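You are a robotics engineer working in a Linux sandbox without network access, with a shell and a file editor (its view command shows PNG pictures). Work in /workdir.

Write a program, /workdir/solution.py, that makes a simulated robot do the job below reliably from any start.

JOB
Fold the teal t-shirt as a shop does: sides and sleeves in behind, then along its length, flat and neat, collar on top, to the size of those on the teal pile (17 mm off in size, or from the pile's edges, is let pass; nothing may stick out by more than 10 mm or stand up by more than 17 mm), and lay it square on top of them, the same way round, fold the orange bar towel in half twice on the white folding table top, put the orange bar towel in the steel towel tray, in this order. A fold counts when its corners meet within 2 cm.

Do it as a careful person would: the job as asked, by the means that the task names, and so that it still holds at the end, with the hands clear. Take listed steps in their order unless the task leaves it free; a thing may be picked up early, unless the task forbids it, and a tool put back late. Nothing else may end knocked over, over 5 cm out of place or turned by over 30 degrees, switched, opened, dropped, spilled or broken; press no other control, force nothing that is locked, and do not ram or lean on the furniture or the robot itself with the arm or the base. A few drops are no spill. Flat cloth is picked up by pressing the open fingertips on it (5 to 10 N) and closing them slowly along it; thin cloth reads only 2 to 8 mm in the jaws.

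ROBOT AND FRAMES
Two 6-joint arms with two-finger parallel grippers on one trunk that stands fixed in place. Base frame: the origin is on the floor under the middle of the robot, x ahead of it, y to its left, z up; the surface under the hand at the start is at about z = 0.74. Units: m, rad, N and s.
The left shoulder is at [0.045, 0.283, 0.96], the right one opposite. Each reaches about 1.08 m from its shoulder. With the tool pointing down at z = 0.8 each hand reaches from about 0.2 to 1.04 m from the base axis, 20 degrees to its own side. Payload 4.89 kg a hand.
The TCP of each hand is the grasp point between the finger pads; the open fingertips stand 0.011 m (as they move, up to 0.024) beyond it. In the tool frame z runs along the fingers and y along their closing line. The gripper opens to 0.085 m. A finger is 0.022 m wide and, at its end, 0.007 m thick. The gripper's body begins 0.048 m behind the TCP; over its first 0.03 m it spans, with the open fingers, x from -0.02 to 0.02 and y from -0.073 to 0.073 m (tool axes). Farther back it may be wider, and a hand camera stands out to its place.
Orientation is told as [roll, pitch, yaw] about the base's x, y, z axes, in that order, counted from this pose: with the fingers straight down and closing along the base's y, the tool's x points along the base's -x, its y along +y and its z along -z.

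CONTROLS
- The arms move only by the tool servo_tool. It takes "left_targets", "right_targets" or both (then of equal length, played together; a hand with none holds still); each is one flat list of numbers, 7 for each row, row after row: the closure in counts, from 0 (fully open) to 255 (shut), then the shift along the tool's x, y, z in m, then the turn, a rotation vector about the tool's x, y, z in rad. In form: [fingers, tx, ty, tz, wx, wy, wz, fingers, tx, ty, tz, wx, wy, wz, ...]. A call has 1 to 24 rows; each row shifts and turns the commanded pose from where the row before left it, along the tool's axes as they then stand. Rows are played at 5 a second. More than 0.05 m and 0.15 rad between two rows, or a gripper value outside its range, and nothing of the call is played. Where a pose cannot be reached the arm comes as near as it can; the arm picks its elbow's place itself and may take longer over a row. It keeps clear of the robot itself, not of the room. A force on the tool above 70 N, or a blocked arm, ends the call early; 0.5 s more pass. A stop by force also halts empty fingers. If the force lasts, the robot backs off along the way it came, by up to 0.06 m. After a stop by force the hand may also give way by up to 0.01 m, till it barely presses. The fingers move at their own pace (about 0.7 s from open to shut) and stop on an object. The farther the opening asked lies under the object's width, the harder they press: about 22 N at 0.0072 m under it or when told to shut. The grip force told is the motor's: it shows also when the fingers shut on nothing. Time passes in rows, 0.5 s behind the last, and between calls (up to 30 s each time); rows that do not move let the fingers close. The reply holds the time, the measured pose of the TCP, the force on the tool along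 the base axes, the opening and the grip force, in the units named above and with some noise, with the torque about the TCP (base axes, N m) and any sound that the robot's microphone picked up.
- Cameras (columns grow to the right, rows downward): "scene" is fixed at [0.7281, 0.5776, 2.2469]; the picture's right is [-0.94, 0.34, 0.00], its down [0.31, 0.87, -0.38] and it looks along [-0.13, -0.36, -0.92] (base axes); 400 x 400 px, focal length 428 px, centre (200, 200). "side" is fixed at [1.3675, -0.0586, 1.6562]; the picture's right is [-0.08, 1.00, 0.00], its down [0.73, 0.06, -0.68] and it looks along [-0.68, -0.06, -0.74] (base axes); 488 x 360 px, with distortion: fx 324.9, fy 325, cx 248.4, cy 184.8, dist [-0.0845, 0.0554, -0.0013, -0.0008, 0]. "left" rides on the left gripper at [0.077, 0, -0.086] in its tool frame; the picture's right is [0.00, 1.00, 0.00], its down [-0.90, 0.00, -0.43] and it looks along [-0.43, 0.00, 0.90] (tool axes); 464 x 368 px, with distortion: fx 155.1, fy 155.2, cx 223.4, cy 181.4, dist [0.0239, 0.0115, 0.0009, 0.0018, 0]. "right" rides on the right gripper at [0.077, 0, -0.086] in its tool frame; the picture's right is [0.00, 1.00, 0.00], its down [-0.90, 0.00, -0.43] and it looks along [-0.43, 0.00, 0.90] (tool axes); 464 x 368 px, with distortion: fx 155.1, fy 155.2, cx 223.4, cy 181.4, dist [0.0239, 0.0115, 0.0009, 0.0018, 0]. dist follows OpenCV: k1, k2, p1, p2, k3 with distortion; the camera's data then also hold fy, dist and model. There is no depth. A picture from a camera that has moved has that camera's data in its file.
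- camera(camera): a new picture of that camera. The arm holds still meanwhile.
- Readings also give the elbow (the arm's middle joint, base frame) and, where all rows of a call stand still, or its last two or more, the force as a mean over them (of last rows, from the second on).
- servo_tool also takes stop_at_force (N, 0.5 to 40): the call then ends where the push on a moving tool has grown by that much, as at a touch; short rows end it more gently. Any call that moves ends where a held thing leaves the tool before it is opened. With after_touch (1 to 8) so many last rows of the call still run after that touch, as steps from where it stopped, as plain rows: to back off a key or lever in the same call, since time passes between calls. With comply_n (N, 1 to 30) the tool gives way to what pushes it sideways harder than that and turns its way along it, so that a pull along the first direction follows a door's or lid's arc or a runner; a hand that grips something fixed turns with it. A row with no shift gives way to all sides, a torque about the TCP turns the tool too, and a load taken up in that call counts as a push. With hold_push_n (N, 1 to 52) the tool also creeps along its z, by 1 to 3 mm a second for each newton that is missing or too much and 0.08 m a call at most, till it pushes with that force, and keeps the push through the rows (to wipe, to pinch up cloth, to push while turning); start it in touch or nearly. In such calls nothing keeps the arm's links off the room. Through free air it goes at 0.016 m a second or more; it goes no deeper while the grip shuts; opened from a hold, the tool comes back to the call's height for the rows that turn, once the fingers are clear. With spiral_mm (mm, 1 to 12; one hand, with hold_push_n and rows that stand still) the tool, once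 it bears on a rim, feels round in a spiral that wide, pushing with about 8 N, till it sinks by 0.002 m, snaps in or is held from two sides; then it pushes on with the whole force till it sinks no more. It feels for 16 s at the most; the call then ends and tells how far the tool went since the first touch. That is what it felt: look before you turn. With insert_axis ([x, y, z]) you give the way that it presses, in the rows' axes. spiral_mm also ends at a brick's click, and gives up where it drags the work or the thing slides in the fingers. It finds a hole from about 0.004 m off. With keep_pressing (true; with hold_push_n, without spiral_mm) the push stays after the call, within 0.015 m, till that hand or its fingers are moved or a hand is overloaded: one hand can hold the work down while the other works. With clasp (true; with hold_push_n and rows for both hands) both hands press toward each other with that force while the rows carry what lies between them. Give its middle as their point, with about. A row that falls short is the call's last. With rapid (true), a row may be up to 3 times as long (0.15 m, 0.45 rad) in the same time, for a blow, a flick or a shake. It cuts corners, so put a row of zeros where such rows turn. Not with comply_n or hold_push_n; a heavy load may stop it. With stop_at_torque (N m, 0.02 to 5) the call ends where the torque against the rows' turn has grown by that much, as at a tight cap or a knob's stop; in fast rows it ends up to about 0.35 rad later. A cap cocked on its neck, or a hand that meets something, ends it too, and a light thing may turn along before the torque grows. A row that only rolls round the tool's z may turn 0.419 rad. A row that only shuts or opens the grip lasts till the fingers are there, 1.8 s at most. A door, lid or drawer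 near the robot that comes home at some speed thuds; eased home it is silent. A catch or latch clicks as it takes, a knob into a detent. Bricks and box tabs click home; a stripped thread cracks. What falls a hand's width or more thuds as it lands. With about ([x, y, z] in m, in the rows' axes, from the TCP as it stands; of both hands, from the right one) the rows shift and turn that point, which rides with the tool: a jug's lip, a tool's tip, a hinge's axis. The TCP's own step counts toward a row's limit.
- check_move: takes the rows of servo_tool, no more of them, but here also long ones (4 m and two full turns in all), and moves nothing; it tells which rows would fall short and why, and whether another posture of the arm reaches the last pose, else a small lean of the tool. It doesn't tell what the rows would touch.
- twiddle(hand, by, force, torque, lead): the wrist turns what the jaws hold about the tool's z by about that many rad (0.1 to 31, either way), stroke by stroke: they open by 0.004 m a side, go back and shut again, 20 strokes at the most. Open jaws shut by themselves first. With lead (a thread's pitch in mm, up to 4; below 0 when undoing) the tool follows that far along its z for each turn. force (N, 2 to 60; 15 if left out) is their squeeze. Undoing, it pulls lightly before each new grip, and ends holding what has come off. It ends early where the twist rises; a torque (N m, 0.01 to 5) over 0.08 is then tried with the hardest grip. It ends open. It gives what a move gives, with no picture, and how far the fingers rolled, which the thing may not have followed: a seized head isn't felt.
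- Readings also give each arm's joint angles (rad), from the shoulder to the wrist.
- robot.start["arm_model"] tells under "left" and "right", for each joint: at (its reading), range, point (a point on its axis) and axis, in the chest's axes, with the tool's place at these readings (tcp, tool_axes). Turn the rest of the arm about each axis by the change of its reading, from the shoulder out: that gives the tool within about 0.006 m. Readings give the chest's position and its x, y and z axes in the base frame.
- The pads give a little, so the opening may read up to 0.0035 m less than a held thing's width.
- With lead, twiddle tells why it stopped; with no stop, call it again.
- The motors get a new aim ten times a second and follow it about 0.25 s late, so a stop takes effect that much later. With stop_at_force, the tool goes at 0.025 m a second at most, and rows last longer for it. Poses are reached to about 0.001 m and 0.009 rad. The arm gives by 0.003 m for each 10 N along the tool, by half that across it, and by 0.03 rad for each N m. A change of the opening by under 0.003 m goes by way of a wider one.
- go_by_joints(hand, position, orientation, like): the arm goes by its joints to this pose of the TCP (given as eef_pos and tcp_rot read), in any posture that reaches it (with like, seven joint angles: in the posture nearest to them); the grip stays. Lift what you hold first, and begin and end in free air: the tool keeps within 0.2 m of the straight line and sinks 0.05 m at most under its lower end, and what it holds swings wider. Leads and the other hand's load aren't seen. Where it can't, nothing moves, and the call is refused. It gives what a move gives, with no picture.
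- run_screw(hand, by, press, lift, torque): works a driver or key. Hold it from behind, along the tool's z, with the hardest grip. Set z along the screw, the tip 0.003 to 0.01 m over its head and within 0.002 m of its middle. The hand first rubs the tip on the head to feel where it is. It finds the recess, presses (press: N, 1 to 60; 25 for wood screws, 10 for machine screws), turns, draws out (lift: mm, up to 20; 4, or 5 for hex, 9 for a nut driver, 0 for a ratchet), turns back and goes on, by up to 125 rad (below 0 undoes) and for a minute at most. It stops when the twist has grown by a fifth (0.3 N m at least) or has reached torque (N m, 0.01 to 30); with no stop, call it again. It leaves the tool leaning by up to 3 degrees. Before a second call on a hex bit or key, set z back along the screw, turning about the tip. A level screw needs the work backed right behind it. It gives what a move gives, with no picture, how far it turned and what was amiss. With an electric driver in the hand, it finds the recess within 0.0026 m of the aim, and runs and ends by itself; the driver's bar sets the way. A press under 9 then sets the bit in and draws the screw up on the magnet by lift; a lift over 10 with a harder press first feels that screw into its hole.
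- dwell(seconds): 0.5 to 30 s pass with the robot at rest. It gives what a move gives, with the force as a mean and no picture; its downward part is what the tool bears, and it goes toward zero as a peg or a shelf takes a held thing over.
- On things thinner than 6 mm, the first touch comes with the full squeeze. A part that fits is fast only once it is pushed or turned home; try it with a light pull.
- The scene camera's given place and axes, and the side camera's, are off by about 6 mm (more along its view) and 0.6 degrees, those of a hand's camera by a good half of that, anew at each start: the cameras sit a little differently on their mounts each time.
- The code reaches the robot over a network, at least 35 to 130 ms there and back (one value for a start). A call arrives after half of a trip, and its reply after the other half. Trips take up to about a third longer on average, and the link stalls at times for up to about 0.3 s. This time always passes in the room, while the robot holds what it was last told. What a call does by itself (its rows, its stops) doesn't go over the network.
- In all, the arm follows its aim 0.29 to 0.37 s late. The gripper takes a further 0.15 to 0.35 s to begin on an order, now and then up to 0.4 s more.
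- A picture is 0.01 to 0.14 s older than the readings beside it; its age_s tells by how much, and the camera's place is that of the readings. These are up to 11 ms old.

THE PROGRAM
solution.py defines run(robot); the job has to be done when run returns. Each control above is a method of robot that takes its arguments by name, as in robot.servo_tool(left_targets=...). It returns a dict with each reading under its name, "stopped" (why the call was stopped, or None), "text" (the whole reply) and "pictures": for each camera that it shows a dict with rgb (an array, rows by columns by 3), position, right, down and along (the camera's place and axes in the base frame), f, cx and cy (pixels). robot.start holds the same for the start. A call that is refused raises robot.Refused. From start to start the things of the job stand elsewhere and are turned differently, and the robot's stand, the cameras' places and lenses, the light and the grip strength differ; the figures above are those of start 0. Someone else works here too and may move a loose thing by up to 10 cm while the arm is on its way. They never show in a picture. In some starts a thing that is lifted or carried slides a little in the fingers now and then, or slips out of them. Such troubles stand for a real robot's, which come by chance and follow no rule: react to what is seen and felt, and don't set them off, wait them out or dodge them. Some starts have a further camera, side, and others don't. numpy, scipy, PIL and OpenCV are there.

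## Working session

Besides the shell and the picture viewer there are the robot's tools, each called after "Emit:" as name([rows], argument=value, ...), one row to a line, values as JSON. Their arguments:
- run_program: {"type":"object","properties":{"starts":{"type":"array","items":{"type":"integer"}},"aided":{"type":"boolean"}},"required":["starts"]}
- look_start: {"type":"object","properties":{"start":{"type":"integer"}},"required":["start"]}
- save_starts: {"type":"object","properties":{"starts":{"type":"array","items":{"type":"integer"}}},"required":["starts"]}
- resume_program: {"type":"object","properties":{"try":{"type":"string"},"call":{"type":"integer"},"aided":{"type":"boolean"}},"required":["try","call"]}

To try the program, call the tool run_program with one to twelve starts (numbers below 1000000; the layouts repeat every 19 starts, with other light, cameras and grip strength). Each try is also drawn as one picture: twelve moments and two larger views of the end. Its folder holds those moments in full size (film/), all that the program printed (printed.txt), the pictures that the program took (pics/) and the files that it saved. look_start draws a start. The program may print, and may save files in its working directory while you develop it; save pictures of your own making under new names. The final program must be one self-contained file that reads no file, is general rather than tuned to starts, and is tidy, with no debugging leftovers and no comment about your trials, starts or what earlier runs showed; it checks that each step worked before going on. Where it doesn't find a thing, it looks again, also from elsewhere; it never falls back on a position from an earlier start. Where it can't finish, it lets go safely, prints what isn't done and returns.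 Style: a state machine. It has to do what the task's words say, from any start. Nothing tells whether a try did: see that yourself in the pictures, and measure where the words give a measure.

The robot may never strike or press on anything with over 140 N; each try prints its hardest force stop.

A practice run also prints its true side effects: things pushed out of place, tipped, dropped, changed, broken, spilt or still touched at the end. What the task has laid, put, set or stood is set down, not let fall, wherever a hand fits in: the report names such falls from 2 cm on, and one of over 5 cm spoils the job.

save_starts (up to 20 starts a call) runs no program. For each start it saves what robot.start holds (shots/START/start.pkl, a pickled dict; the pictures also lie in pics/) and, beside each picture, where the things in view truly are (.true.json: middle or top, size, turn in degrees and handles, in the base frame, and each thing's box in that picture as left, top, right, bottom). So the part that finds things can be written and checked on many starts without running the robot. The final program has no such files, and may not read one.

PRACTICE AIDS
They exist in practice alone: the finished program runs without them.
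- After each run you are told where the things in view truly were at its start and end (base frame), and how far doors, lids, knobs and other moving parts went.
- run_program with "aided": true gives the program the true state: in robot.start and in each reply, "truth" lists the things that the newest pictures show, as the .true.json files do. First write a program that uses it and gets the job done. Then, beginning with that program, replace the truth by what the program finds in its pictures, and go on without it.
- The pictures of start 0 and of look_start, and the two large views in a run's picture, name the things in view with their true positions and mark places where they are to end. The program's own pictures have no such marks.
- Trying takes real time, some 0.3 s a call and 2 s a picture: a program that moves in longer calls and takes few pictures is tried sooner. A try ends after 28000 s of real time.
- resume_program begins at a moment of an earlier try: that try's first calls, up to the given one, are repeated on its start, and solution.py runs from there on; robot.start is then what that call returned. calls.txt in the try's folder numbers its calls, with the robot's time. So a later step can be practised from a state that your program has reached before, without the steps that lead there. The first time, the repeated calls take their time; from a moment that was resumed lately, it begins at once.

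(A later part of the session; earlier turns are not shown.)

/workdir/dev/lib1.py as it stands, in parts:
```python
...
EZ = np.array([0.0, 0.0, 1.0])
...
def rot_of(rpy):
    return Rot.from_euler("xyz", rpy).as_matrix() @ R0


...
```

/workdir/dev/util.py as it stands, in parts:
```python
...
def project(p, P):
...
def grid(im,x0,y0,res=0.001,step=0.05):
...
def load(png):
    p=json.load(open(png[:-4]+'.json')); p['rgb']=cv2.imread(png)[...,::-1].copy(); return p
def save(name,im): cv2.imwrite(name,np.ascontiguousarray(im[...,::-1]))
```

View /workdir/dev/o.png

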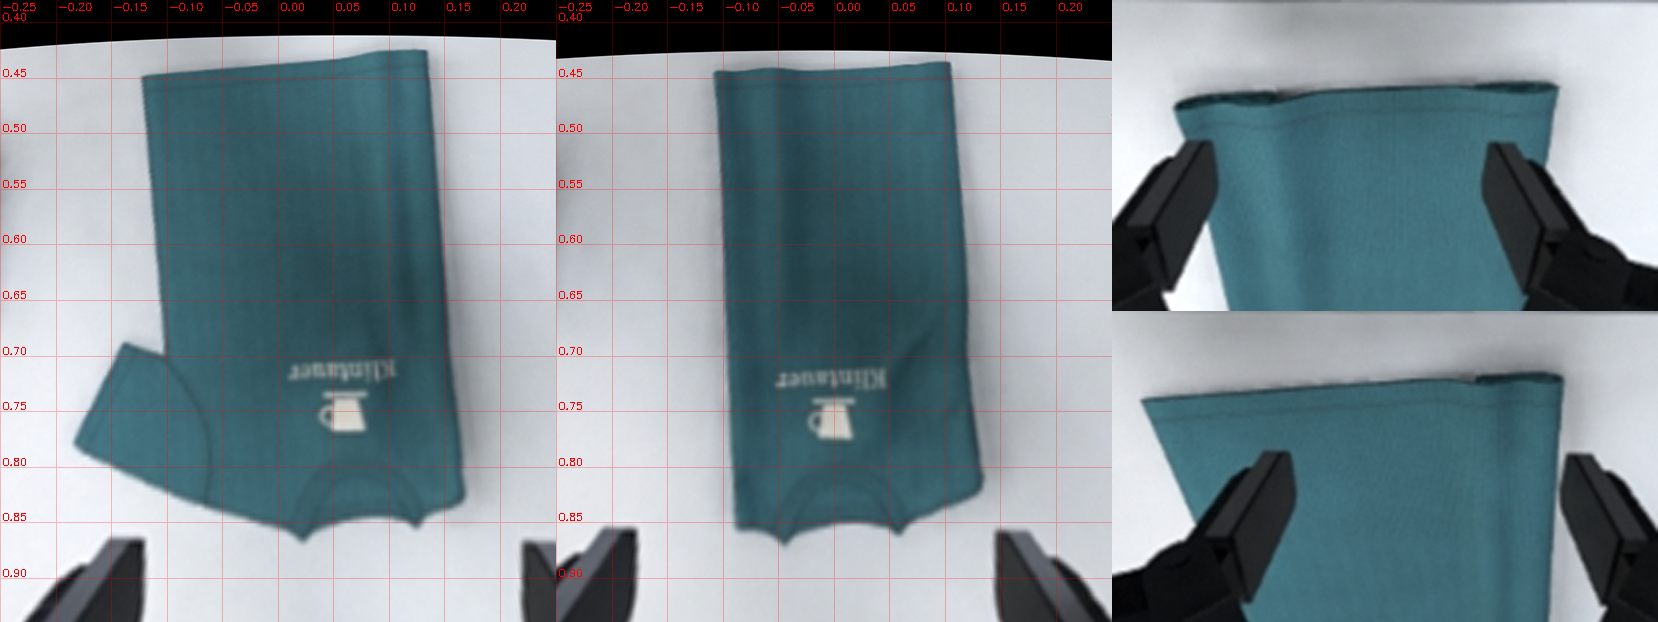

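```bash
cd /workdir; cat > dev/kin.py <<'EOF'
SIDE = {"left": 1.0, "right": -1.0}
UPPER, FORE, OFFSET, WRIST, TOOL = 0.425, 0.392, 0.134, 0.1, 0.266
RADII = np.array([0.055, 0.06, 0.04, 0.042, 0.042, 0.042, 0.03, 0.028, 0.012])


def unit(v):
    return v / np.maximum(np.linalg.norm(v, axis=-1, keepdims=True), 1e-9)


def posture(hand, tip, R):
    """Capsules of an arm whose fingertips are at tip (n, 3) with axes R (n, 3, 3), and its spare reach."""
    base = np.array([0.06, 0.42 * SIDE[hand], 0.96])
    tx, ty, tz = R[..., 0], R[..., 1], R[..., 2]
    w2 = tip - TOOL * tz
    d = w2 - base
    head = np.arctan2(d[:, 1], d[:, 0]) + SIDE[hand] * np.arcsin(np.minimum(OFFSET / np.hypot(d[:, 0], d[:, 1]), 1))
    ahead = np.stack([np.cos(head), np.sin(head), 0 * head], -1)
    inward = SIDE[hand] * np.cross(ahead, EZ)
    link = unit(SIDE[hand] * np.cross(inward, tz))
    w1 = w2 - WRIST * link
    r, z = ((w1 - base) * ahead).sum(-1), w1[:, 2] - base[2]
    span = np.hypot(r, z)
    rise = np.arctan2(z, r) + np.arccos(np.clip((span ** 2 + UPPER ** 2 - FORE ** 2) / (2 * span * UPPER), -1, 1))
    elbow = base + UPPER * (np.cos(rise)[:, None] * ahead + np.sin(rise)[:, None] * EZ)
    knuckle = tip - 0.1 * tz
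    ends = [(base + 0.138 * inward, elbow + 0.138 * inward), (elbow + 0.02 * inward, elbow + 0.15 * inward),
            (elbow + 0.007 * inward, w1 - 0.127 * inward), (w1 - 0.147 * inward, w1), (w1 - 0.02 * link, w2),
            (w2 - 0.025 * tz, tip - 0.11 * tz), (knuckle - 0.04 * ty, knuckle + 0.04 * ty),
            (tip - 0.12 * tz, tip - 0.115 * tz + 0.077 * tx), (knuckle, tip - 0.012 * tz)]
    spare = np.minimum(UPPER + FORE - span, span - 0.2)
    return np.stack([np.stack(e, 1) for e in ends], 1), spare, np.abs((inward * tz).sum(-1))


def gaps(A, B):
    """Least distance between two batches of arms' capsules."""
    p, u = A[:, :, None, 0], A[:, :, None, 1] - A[:, :, None, 0]
    q, v = B[:, None, :, 0], B[:, None, :, 1] - B[:, None, :, 0]
    w = p - q
    a, b, c, d, e = (u * u).sum(-1), (u * v).sum(-1), (v * v).sum(-1), (u * w).sum(-1), (v * w).sum(-1)
    s = np.clip((b * e - c * d) / np.maximum(a * c - b * b, 1e-12), 0, 1)
    t = np.clip((b * s + e) / c, 0, 1)
    s = np.clip((b * t - d) / a, 0, 1)
    dist = np.linalg.norm(w + s[..., None] * u - t[..., None] * v, axis=-1) - RADII[:, None] - RADII
    return dist.min((1, 2))
EOF
cat > dev/t1.py <<'EOF'
exec(open('dev/lib1.py').read()); exec(open('dev/kin.py').read())
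def chk(tag,lp,lr,rp,rr):
    a=posture('left',np.array([lp]),rot_of(lr)[None]); b=posture('right',np.array([rp]),rot_of(rr)[None])
    print(tag,'spare',a[1].round(3),b[1].round(3),'gap',gaps(a[0],b[0]).round(3),'elbows',a[0][0,2,0].round(3),b[0][0,2,0].round(3))
chk('pinch1 elbows .434 .353 1.147 | .290 -.226 1.255',[0.8777,0.161,0.7425],[-0.003,-0.009,0.082],[0.5225,0.1311,0.7423],[0.004,0,0.086])
chk('lay1 ok',[0.8715,0.2324,0.749],[0,0,0.082],[0.5161,0.2006,0.7495],[0,0,0.086])
chk('reach stop',[0.5375,-0.044,0.7934],[0.002,0.002,0.092],[0.892,-0.0178,0.7811],[0.002,-0.007,0.085])
chk('reach stop',[0.4517,0.0768,0.9024],[0,0,0.087],[0.8067,0.0872,0.8959],[0,0,0.087])
chk('meet',[0.551,-0.1258,0.7441],[0.445,-0.031,0.096],[0.9068,-0.0944,0.7398],[0.52,-0.04,0.091])
chk('meet',[0.5483,-0.1324,0.8056],[0.288,0,0.091],[0.9056,-0.1048,0.8201],[0.325,-0.04,0.094])
chk('meet',[0.6367,-0.1226,0.8148],[0.291,0,0.091],[0.8375,-0.068,0.8581],[0.326,-0.04,0.096])
chk('meet',[0.7233,0.0661,0.8619],[-0.248,-0.15,-0.896],[0.5352,0.0516,0.8811],[-0.752,0,0.089])
chk('meet',[0.6251,0.1685,0.9963],[-0.279,-0.091,-0.66],[0.5352,0.0516,0.8811],[-0.752,0,0.089])
chk('ok tilt',[0.877,0.0354,0.7551],[-0.754,0,0.087],[0.5379,0.0279,0.7553],[-0.752,0,0.089])
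chk('body',[0.503,0.407,1.0066],[0,0,0],[0.4709,-0.3533,0.824],[-0.705,0,1.398])
chk('park stuck',[0.5032,0.4072,1.0065],[0,0,0],[0.63,0.05,0.744],[0,0,1.65])
print(posture('right',np.array([[0.4709,-0.3533,0.824]]),rot_of([-0.705,0,1.398])[None])[0].round(3))
EOF
python3 dev/t1.py; grep -n "short by" runs/003_start1/printed.txt | cut -c1-200
```

```text
pinch1 elbows .434 .353 1.147 | .290 -.226 1.255 spare [0.071] [0.209] gap [0.08] elbows [0.434 0.356 1.151] [ 0.291 -0.223  1.257]
lay1 ok spare [0.093] [0.156] gap [0.074] elbows [0.424 0.389 1.177] [ 0.293 -0.188  1.229]
reach stop spare [0.255] [0.] gap [0.058] elbows [0.265 0.281 1.305] [ 0.461 -0.287  1.008]
reach stop spare [0.254] [-0.001] gap [0.09] elbows [0.122 0.382 1.379] [ 0.428 -0.235  1.065]
meet spare [0.095] [0.056] gap [0.022] elbows [0.317 0.163 1.18 ] [ 0.455 -0.386  1.113]
meet spare [0.116] [0.045] gap [0.023] elbows [0.299 0.195 1.231] [ 0.437 -0.371  1.149]
meet spare [0.064] [0.093] gap [-0.004] elbows [0.342 0.194 1.184] [ 0.39  -0.358  1.221]
meet spare [0.163] [0.097] gap [0.027] elbows [0.329 0.356 1.283] [ 0.283 -0.185  1.235]
meet spare [0.231] [0.097] gap [-0.011] elbows [0.186 0.403 1.366] [ 0.283 -0.185  1.235]
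ok tilt spare [0.1] [0.134] gap [0.064] elbows [0.443 0.38  1.141] [ 0.306 -0.174  1.204]
body spare [0.249] [-0.054] gap [0.461] elbows [0.01  0.398 1.382] [ 0.22  -0.439  1.354]
park stuck spare [0.249] [0.188] gap [0.277] elbows [0.01  0.398 1.382] [ 0.331 -0.261  1.247]
[[[[ 0.082 -0.284  0.96 ]
   [ 0.241 -0.31   1.354]]

  [[ 0.222 -0.426  1.354]
   [ 0.243 -0.298  1.354]]

  [[ 0.22  -0.439  1.354]
   [ 0.205 -0.437  0.962]]

  [[ 0.202 -0.456  0.962]
   [ 0.226 -0.311  0.962]]

  [[ 0.211 -0.309  0.949]
   [ 0.301 -0.324  1.027]]

  [[ 0.285 -0.321  1.046]
   [ 0.401 -0.341  0.908]]

  [[ 0.437 -0.347  0.926]
   [ 0.377 -0.337  0.874]]

  [[ 0.394 -0.34   0.915]
   [ 0.384 -0.416  0.912]]

  [[ 0.407 -0.342  0.9  ]
   [ 0.463 -0.352  0.833]]]]
32:     ['right hand out of reach, approached as far as the arm can: row 9 (row 9: joint 3 at its end (1 is at the shoulder); short by 0.021 m and 0.0 rad)']
70:     ["right hand out of reach, approached as far as the arm can: row 2 (row 2: the arm would meet the robot's body; short by 0.003 m and 0.0 rad)"]
```

```bash
cd /workdir; cat > dev/tmpl.py <<'EOF'
import sys; sys.path.insert(0,'dev')
from util import *
def truth(s):
    T={}
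    for c in ('side','scene','left','right'):
        for o in json.load(open(f'shots/{s}/pics/000_{c}.true.json'))['things']:
            k=o['name']
            if k=='folded teal t-shirt' and o['centre'][2]<0.76: k='low'
            T[k]=o
    return T
def warp(p,org,u,s0,s1,w,z,res):
    v=np.array([u[1],-u[0]])
    S,Tt=np.meshgrid(np.arange(s1,s0,-res),np.arange(-w,w,res),indexing='ij')
    P=np.concatenate([org+S[...,None]*u+Tt[...,None]*v,np.full(S.shape+(1,),z)],-1)
    a,b=project(p,P); a=np.nan_to_num(a,nan=-10).astype(np.float32); b=np.nan_to_num(b,nan=-10).astype(np.float32)
    im=cv2.remap(p['rgb'],a-0.5,b-0.5,cv2.INTER_CUBIC).astype(float)
    ok=(a>2)&(a<462)&(b>2)&(b<208)
    return im,ok
if __name__=='__main__':
    acc=0;n=0;acc2=0;n2=0
    for s in range(19):
        T=truth(s); d=pickle.load(open(f'shots/{s}/start.pkl','rb'))
        C=np.array(T['teal t-shirt']['corners'])[:,:2]; hem=C[2:].mean(0); u=C[:2].mean(0)-hem; u/=np.linalg.norm(u)
        for h in('left','right'):
            im,ok=warp(d['pictures'][h],hem,u,-0.03,0.48,0.29,0.742,0.0006)
            acc=acc+im*ok[...,None]; n=n+ok[...,None]
        if 'folded teal t-shirt' in T:
            p=T['folded teal t-shirt']; a=np.radians(p['yaw']-90); pu=-np.array([np.cos(a),np.sin(a)])
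            for h in('left','right'):
                if abs(d[h+'_eef_pos'][1]-p['centre'][1])>0.3: continue
                im,ok=warp(d['pictures'][h],np.array(p['centre'][:2]),pu,-0.255,0.255,0.16,0.776,0.0006)
                acc2=acc2+im*ok[...,None]; n2=n2+ok[...,None]
    A=(acc/np.maximum(n,1)).astype(np.uint8); B=(acc2/np.maximum(n2,1)).astype(np.uint8)
    f=A.astype(float); m=((f[...,1]-f[...,0])/(f[...,1]+f[...,0]+1)>0.13).astype(np.uint8)
    m=cv2.morphologyEx(m,cv2.MORPH_OPEN,np.ones((3,3)))
    c=max(cv2.findContours(m,cv2.RETR_EXTERNAL,cv2.CHAIN_APPROX_NONE)[0],key=cv2.contourArea)
    ap=cv2.approxPolyDP(c,2.5,True)[:,0]
    print(np.round(np.c_[0.48-ap[:,1]*0.0006,-0.29+ap[:,0]*0.0006],4))
    H=min(A.shape[0],B.shape[0])
    save('dev/o.png',np.hstack([grid(A,-0.48,-0.29,0.0006)[:H],grid(B,-0.255,-0.16,0.0006)[:H]]))
EOF
python3 dev/tmpl.py
```

```text
[[ 0.3414  0.2536]
 [ 0.3528  0.238 ]
 [ 0.3906  0.1738]
 [ 0.4038  0.1468]
 [ 0.435   0.0688]
 [ 0.4446  0.0556]
 [ 0.4338  0.0262]
 [ 0.4314  0.0028]
 [ 0.435  -0.0314]
 [ 0.444  -0.0542]
 [ 0.4314 -0.0734]
 [ 0.3948 -0.164 ]
 [ 0.345  -0.248 ]
 [ 0.3396 -0.2534]
 [ 0.3324 -0.2546]
 [ 0.2544 -0.2066]
 [ 0.2508 -0.203 ]
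 [ 0.2508 -0.1976]
 [ 0.2622 -0.1718]
 [ 0.261  -0.1652]
 [ 0.2556 -0.1622]
 [ 0.0804 -0.1598]
 [ 0.0042 -0.1616]
 [ 0.0024 -0.1466]
 [ 0.0024  0.031 ]
 [ 0.0048  0.1618]
 [ 0.0762  0.1648]
 [ 0.2568  0.1648]
 [ 0.2622  0.1678]
 [ 0.2628  0.1714]
 [ 0.2514  0.1996]
 [ 0.252   0.205 ]
 [ 0.33    0.2548]
 [ 0.3372  0.256 ]]
```

View /workdir/dev/o.png

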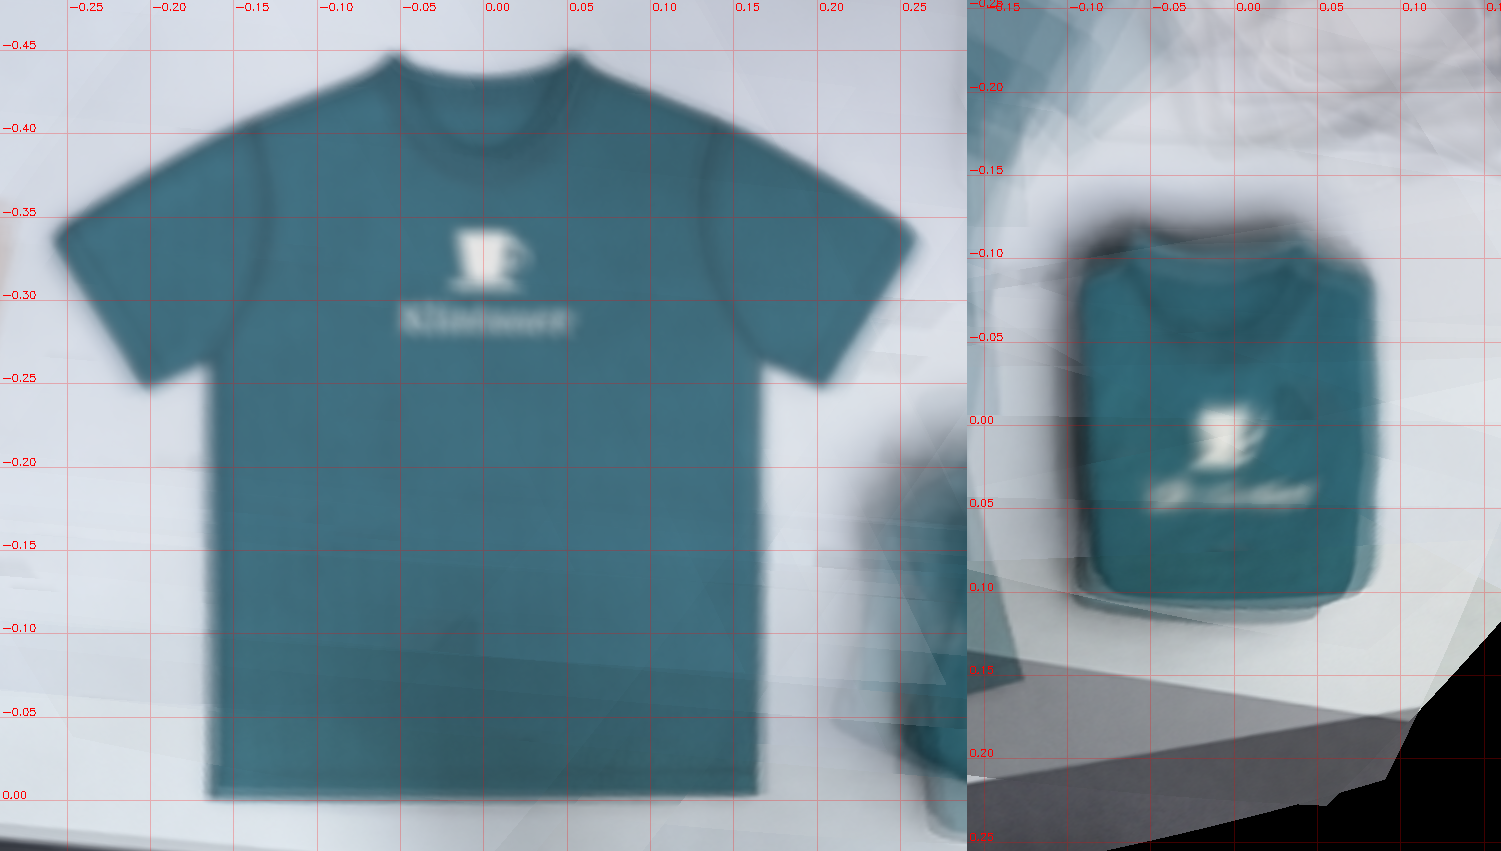

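Emit:
save_starts(starts=[31,50,69,88,107,26,45,64,83,102,121,32,51,70,89])

```text
shots/31: start.pkl, pics/000_scene.true.json, pics/000_right.true.json, pics/000_left.true.json, pics/000_side.true.json
shots/50: start.pkl, pics/000_scene.true.json, pics/000_right.true.json, pics/000_left.true.json, pics/000_side.true.json
shots/69: start.pkl, pics/000_scene.true.json, pics/000_right.true.json, pics/000_left.true.json, pics/000_side.true.json
shots/88: start.pkl, pics/000_scene.true.json, pics/000_right.true.json, pics/000_left.true.json, pics/000_side.true.json
shots/107: start.pkl, pics/000_scene.true.json, pics/000_right.true.json, pics/000_left.true.json, pics/000_side.true.json
shots/26: start.pkl, pics/000_scene.true.json, pics/000_right.true.json, pics/000_left.true.json, pics/000_side.true.json
shots/45: start.pkl, pics/000_scene.true.json, pics/000_right.true.json, pics/000_left.true.json, pics/000_side.true.json
shots/64: start.pkl, pics/000_scene.true.json, pics/000_right.true.json, pics/000_left.true.json, pics/000_side.true.json
shots/83: start.pkl, pics/000_scene.true.json, pics/000_right.true.json, pics/000_left.true.json, pics/000_side.true.json
shots/102: start.pkl, pics/000_scene.true.json, pics/000_right.true.json, pics/000_left.true.json, pics/000_side.true.json
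shots/121: start.pkl, pics/000_scene.true.json, pics/000_right.true.json, pics/000_left.true.json, pics/000_side.true.json
shots/32: start.pkl, pics/000_scene.true.json, pics/000_right.true.json, pics/000_left.true.json, pics/000_side.true.json
shots/51: start.pkl, pics/000_scene.true.json, pics/000_right.true.json, pics/000_left.true.json, pics/000_side.true.json
shots/70: start.pkl, pics/000_scene.true.json, pics/000_right.true.json, pics/000_left.true.json, pics/000_side.true.json
shots/89: start.pkl, pics/000_scene.true.json, pics/000_right.true.json, pics/000_left.true.json, pics/000_side.true.json
```

```bash
cd /workdir; python3 -c "
import pickle,json,sys
sys.path.insert(0,'dev')
from tmpl import truth
for s in [12,31, 50, 69, 88, 107, 7,26, 45, 64, 83, 102, 121, 13,32, 51, 70, 89]:
    d=pickle.load(open(f'shots/{s}/start.pkl','rb')); T=truth(s)
    print(s,d['left_eef_pos'],d['right_eef_pos'],d['pictures']['scene']['f'],d['pictures']['scene']['position'],list(d['pictures']),T['teal t-shirt']['centre'],T.get('folded teal t-shirt',{}).get('centre'),T['orange bar towel']['centre'])
"
```

```text
12 [0.6594, 0.2435, 1.0094] [0.6172, -0.3752, 1.0655] 295.4 [ 0.5771 -0.0777  2.0182] ['scene', 'right', 'left', 'side'] [0.639, 0.05, 0.742] [0.732, 0.397, 0.771] [0.684, -0.429, 0.741]
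31 [0.5703, 0.2029, 1.0553] [0.6469, -0.401, 1.0796] 276.0 [ 0.29   -0.0793  1.9938] ['scene', 'right', 'left', 'side'] [0.639, 0.049, 0.742] [0.732, 0.397, 0.771] [0.683, -0.429, 0.741]
50 [0.5503, 0.107, 0.9994] [0.6859, -0.3206, 1.0544] 361.8 [ 0.8441 -0.196   1.9513] ['scene', 'right', 'left', 'side'] [0.639, 0.05, 0.742] [0.732, 0.397, 0.771] [0.684, -0.429, 0.741]
69 [0.5262, 0.193, 1.0269] [0.535, -0.3858, 1.0021] 319.8 [0.4908 0.3136 1.9944] ['scene', 'right', 'left', 'side'] [0.639, 0.049, 0.742] [0.732, 0.397, 0.771] [0.683, -0.429, 0.741]
88 [0.6492, 0.213, 1.0744] [0.5524, -0.3742, 1.0077] 295.6 [ 0.4603 -0.2381  1.9868] ['scene', 'right', 'left', 'side'] [0.639, 0.049, 0.742] [0.732, 0.397, 0.771] [0.683, -0.429, 0.741]
107 [0.5395, 0.1528, 1.0374] [0.5737, -0.3881, 1.0187] 268.0 [0.7352 0.1605 2.0012] ['scene', 'right', 'left', 'side'] [0.639, 0.05, 0.742] [0.732, 0.397, 0.771] [0.684, -0.429, 0.741]
7 [0.6968, 0.3403, 1.0292] [0.54, -0.1503, 1.0505] 285.9 [0.6443 0.0146 2.0861] ['scene', 'right', 'left', 'side'] [0.661, -0.05, 0.742] [0.549, -0.399, 0.771] [0.634, 0.403, 0.741]
26 [0.5666, 0.3263, 1.0625] [0.6225, -0.1173, 1.0532] 381.6 [1.0949 0.055  2.3443] ['scene', 'right', 'left', 'side'] [0.661, -0.05, 0.742] [0.549, -0.399, 0.771] [0.634, 0.403, 0.741]
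45 [0.6604, 0.3965, 1.0492] [0.64, -0.2019, 0.9745] 288.2 [0.5962 0.0747 2.0814] ['scene', 'right', 'left', 'side'] [0.661, -0.05, 0.742] [0.549, -0.399, 0.771] [0.634, 0.403, 0.741]
64 [0.5984, 0.357, 1.0567] [0.5967, -0.1228, 1.0714] 282.6 [ 0.7484 -0.393   2.0378] ['scene', 'right', 'left', 'side'] [0.661, -0.05, 0.742] [0.549, -0.399, 0.771] [0.634, 0.403, 0.741]
83 [0.6795, 0.3132, 0.9906] [0.5436, -0.1365, 0.9973] 301.9 [ 0.4101 -0.1308  2.0798] ['scene', 'right', 'left', 'side'] [0.661, -0.05, 0.742] [0.549, -0.399, 0.771] [0.634, 0.403, 0.741]
102 [0.6464, 0.4072, 1.0442] [0.6209, -0.1489, 0.985] 341.0 [ 0.9705 -0.1909  2.0187] ['scene', 'right', 'left', 'side'] [0.661, -0.05, 0.742] [0.549, -0.399, 0.771] [0.634, 0.403, 0.741]
121 [0.5408, 0.3077, 1.0582] [0.6583, -0.1624, 1.0214] 334.1 [ 1.005  -0.0865  2.011 ] ['scene', 'right', 'left', 'side'] [0.661, -0.05, 0.742] [0.549, -0.399, 0.771] [0.634, 0.403, 0.741]
13 [0.6021, 0.2139, 0.9742] [0.6157, -0.3063, 1.0064] 324.4 [ 0.9415 -0.0395  1.9533] ['scene', 'right', 'left', 'side'] [0.689, 0.1, 0.742] [0.76, 0.492, 0.771] [0.77, -0.373, 0.741]
32 [0.6322, 0.1894, 1.0604] [0.6655, -0.3468, 1.07] 276.7 [1.0064 0.175  1.9364] ['scene', 'right', 'left', 'side'] [0.689, 0.099, 0.742] [0.76, 0.492, 0.771] [0.769, -0.373, 0.741]
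51 [0.5369, 0.1618, 1.0477] [0.5788, -0.2614, 1.0788] 321.7 [0.7383 0.5256 1.9247] ['scene', 'right', 'left', 'side'] [0.689, 0.099, 0.742] None [0.769, -0.373, 0.741]
70 [0.6282, 0.245, 1.0737] [0.6479, -0.2699, 1.0666] 272.7 [0.9647 0.3022 1.9354] ['scene', 'right', 'left', 'side'] [0.689, 0.099, 0.742] [0.76, 0.492, 0.771] [0.769, -0.373, 0.741]
89 [0.5408, 0.147, 1.0482] [0.689, -0.3252, 1.0522] 419.9 [1.0979 0.0154 2.2761] ['scene', 'right', 'left', 'side'] [0.689, 0.1, 0.742] None [0.77, -0.373, 0.741]
```

```bash
cd /workdir; ls; ls dev runs; cat dev/lib1.py; cat dev/kin.py
```

```text
dev
pics
runs
shots
solution.py
start0
dev:
all_sc.png
all_sd.png
e1.py
e2.py
kin.py
lib0.py
lib1.py
m.png
m2.png
mont.py
o.png
t1.py
tmpl.py
util.py

runs:
002_start0
003_start0
003_start1
003_start6
import time
import numpy as np
import cv2
from scipy.spatial.transform import Rotation as Rot

R0 = np.diag([-1.0, 1.0, -1.0])
HANDS = ("left", "right")
EZ = np.array([0.0, 0.0, 1.0])
TIP = 0.024
TABLE = 0.74
T0 = time.time()


def rot_of(rpy):
    return Rot.from_euler("xyz", rpy).as_matrix() @ R0


def down(yaw):
    return rot_of([0, 0, yaw])


def counts(width):
    return float(np.clip(255 * (1 - width / 0.085), 0, 255))


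def xyz(p, z=0.0):
    return np.array([p[0], p[1], z], float)


def lean(R, o, ang):
    """wrist goes toward o"""
    return Rot.from_rotvec(ang * np.cross(EZ, xyz(o))).as_matrix() @ R


def yaw_closing(d, near=0.0):
    y = np.arctan2(d[1], d[0]) - np.pi / 2
    return near + (y - near + np.pi / 2) % np.pi - np.pi / 2


class Arms:
    """p is the point between the shut fingertips"""
    def __init__(self, robot):
        self.robot = robot
        self.last = robot.start
        self.p, self.R, self.g = {}, {}, {}
        for h in HANDS:
            self.R[h] = rot_of(self.last[h + "_tcp_rot"])
            w = self.last[h + "_grip_width"]
            self.g[h] = 255.0 if self.last[h + "_grip_force"] > 5 else counts(w)
        self.sync()

    def tip(self, h):
        return np.array(self.last[h + "_eef_pos"], float) + TIP * rot_of(self.last[h + "_tcp_rot"])[:, 2]

    def sync(self, hands=HANDS):
        for h in hands:
            self.p[h] = self.tip(h) - EZ * 0.0003 * max(0, self.last[h + "_wrist_force"][2] - 2)

    def show(self, tag=""):
        r = self.last
        print(tag, "t=%.1f" % r["time"], "stop=", r["stopped"], "real=%.0f" % (time.time() - T0))
        for h in HANDS:
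            print("   ", h, np.round(self.tip(h), 4), r[h + "_tcp_rot"], "F", r[h + "_wrist_force"], "w", r[h + "_grip_width"], r[h + "_grip_force"], "cmd", np.round(self.p[h], 4))
        extra = [l for l in r["text"].split("\n") if not l.startswith(("left_", "right_", "chest", "time", "left joints", "right joints"))]
        if extra: print("    ", extra)

    def truth(self, r):
        for o in r.get("truth") or []:
            if isinstance(o, dict) and "corners" in o and o["name"] == self.watch: print("    TRUTH", o["centre"], o["corners"], o["top_z"])

    watch = "teal t-shirt"

    def play(self, paths, **opt):
        n = max(len(v) for v in paths.values())
        for i in range(0, n, 24):
            args = {}
            for h, path in paths.items():
                path = list(path) + [path[-1]] * (n - len(path))
                flat = []
                for p, R, g in path[i:i + 24]:
                    t = self.R[h].T @ ((p - TIP * R[:, 2]) - (self.p[h] - TIP * self.R[h][:, 2]))
                    w = Rot.from_matrix(self.R[h].T @ R).as_rotvec()
                    flat += [float(g), *map(float, np.round(t, 6)), *map(float, np.round(w, 6))]
                    self.p[h], self.R[h], self.g[h] = np.array(p, float), R, g
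                args[h + "_targets"] = flat
            self.last = self.robot.servo_tool(**args, **opt)
            if self.last["stopped"] or opt:
                self.sync(paths)
            if self.last["stopped"]:
                if "stop_at_force" not in opt:
                    for h in paths: self.R[h] = rot_of(self.last[h + "_tcp_rot"])
                break
        return self.last

    def move(self, goals, step=0.045, turn=0.14, rows=1, **opt):
        goals = {h: (v if isinstance(v, list) else [v]) for h, v in goals.items()}
        cur = {h: (self.p[h], self.R[h], self.g[h]) for h in goals}
        paths = {h: [] for h in goals}
        for k in range(max(len(v) for v in goals.values())):
            nxt, n = {}, rows
            for h, v in goals.items():
                q = v[min(k, len(v) - 1)]
                nxt[h] = tuple(c if a is None else a for a, c in zip(q, cur[h]))
                n = max(n, int(np.ceil(np.linalg.norm(np.asarray(nxt[h][0]) - cur[h][0]) / step - 1e-6)),
                        int(np.ceil(Rot.from_matrix(cur[h][1].T @ nxt[h][1]).magnitude() / turn - 1e-6)))
            for h in goals:
                p0, Ra, g0 = cur[h]
                p1, Rb, g1 = nxt[h]
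                w = Rot.from_matrix(Ra.T @ Rb).as_rotvec()
                for i in range(1, n + 1):
                    f = i / n
                    paths[h].append((p0 + f * (np.asarray(p1) - p0), Ra @ Rot.from_rotvec(f * w).as_matrix(), g0 + f * (g1 - g0)))
                cur[h] = (np.asarray(p1, float), Rb, g1)
        return self.play(paths, **opt)

    def pic(self, *cams):
        out = []
        for c in cams:
            r = self.robot.camera(camera=c)
            out.append(r["pictures"][c])
        self.truth(r)
        return out

    def pinch(self, spots, opening, top=TABLE + 0.003, push=7, rows=6, safe=0.86):
        """spots: hand -> (xy, R)"""
        g = counts(opening)
        self.move({h: [(xyz(self.p[h], max(safe, self.p[h][2])), None, g), (xyz(q, safe), R, g), (xyz(q, top + 0.02), R, g)] for h, (q, R) in spots.items()})
        self.robot_settle(spots)
        self.move({h: (xyz(q, top - 0.001), R, g) for h, (q, R) in spots.items()}, step=0.011); self.show("down")
        self.play({h: [(self.p[h], R, g + (255 - g) * max(0, i) / rows) for i in range(0, rows + 1)] for h, (q, R) in spots.items()}, hold_push_n=push); self.show("pinch")

    def robot_settle(self, hands):
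        self.last = self.robot.dwell(seconds=0.5)
        self.sync(hands)

    def park(self, hands=HANDS):
        self.move({h: [(xyz(self.p[h], max(0.9, self.p[h][2])), None, None), (np.array([0.5, 0.45 if h == "left" else -0.45, 1.02]), down(0), 0)] for h in hands})
SIDE = {"left": 1.0, "right": -1.0}
UPPER, FORE, OFFSET, WRIST, TOOL = 0.425, 0.392, 0.134, 0.1, 0.266
RADII = np.array([0.055, 0.06, 0.04, 0.042, 0.042, 0.042, 0.03, 0.028, 0.012])


def unit(v):
    return v / np.maximum(np.linalg.norm(v, axis=-1, keepdims=True), 1e-9)


def posture(hand, tip, R):
    """Capsules of an arm whose fingertips are at tip (n, 3) with axes R (n, 3, 3), and its spare reach."""
    base = np.array([0.06, 0.42 * SIDE[hand], 0.96])
    tx, ty, tz = R[..., 0], R[..., 1], R[..., 2]
    w2 = tip - TOOL * tz
    d = w2 - base
    head = np.arctan2(d[:, 1], d[:, 0]) + SIDE[hand] * np.arcsin(np.minimum(OFFSET / np.hypot(d[:, 0], d[:, 1]), 1))
    ahead = np.stack([np.cos(head), np.sin(head), 0 * head], -1)
    inward = SIDE[hand] * np.cross(ahead, EZ)
    link = unit(SIDE[hand] * np.cross(inward, tz))
    w1 = w2 - WRIST * link
    r, z = ((w1 - base) * ahead).sum(-1), w1[:, 2] - base[2]
    span = np.hypot(r, z)
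    rise = np.arctan2(z, r) + np.arccos(np.clip((span ** 2 + UPPER ** 2 - FORE ** 2) / (2 * span * UPPER), -1, 1))
    elbow = base + UPPER * (np.cos(rise)[:, None] * ahead + np.sin(rise)[:, None] * EZ)
    knuckle = tip - 0.1 * tz
    ends = [(base + 0.138 * inward, elbow + 0.138 * inward), (elbow + 0.02 * inward, elbow + 0.15 * inward),
            (elbow + 0.007 * inward, w1 - 0.127 * inward), (w1 - 0.147 * inward, w1), (w1 - 0.02 * link, w2),
            (w2 - 0.025 * tz, tip - 0.11 * tz), (knuckle - 0.04 * ty, knuckle + 0.04 * ty),
            (tip - 0.12 * tz, tip - 0.115 * tz + 0.077 * tx), (knuckle, tip - 0.012 * tz)]
    spare = np.minimum(UPPER + FORE - span, span - 0.2)
    return np.stack([np.stack(e, 1) for e in ends], 1), spare, np.abs((inward * tz).sum(-1))


def gaps(A, B):
    """Least distance between two batches of arms' capsules."""
    p, u = A[:, :, None, 0], A[:, :, None, 1] - A[:, :, None, 0]
    q, v = B[:, None, :, 0], B[:, None, :, 1] - B[:, None, :, 0]
    w = p - q
    a, b, c, d, e = (u * u).sum(-1), (u * v).sum(-1), (v * v).sum(-1), (u * w).sum(-1), (v * w).sum(-1)
    s = np.clip((b * e - c * d) / np.maximum(a * c - b * b, 1e-12), 0, 1)
    t = np.clip((b * s + e) / c, 0, 1)
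    s = np.clip((b * t - d) / a, 0, 1)
    dist = np.linalg.norm(w + s[..., None] * u - t[..., None] * v, axis=-1) - RADII[:, None] - RADII
    return dist.min((1, 2))
```

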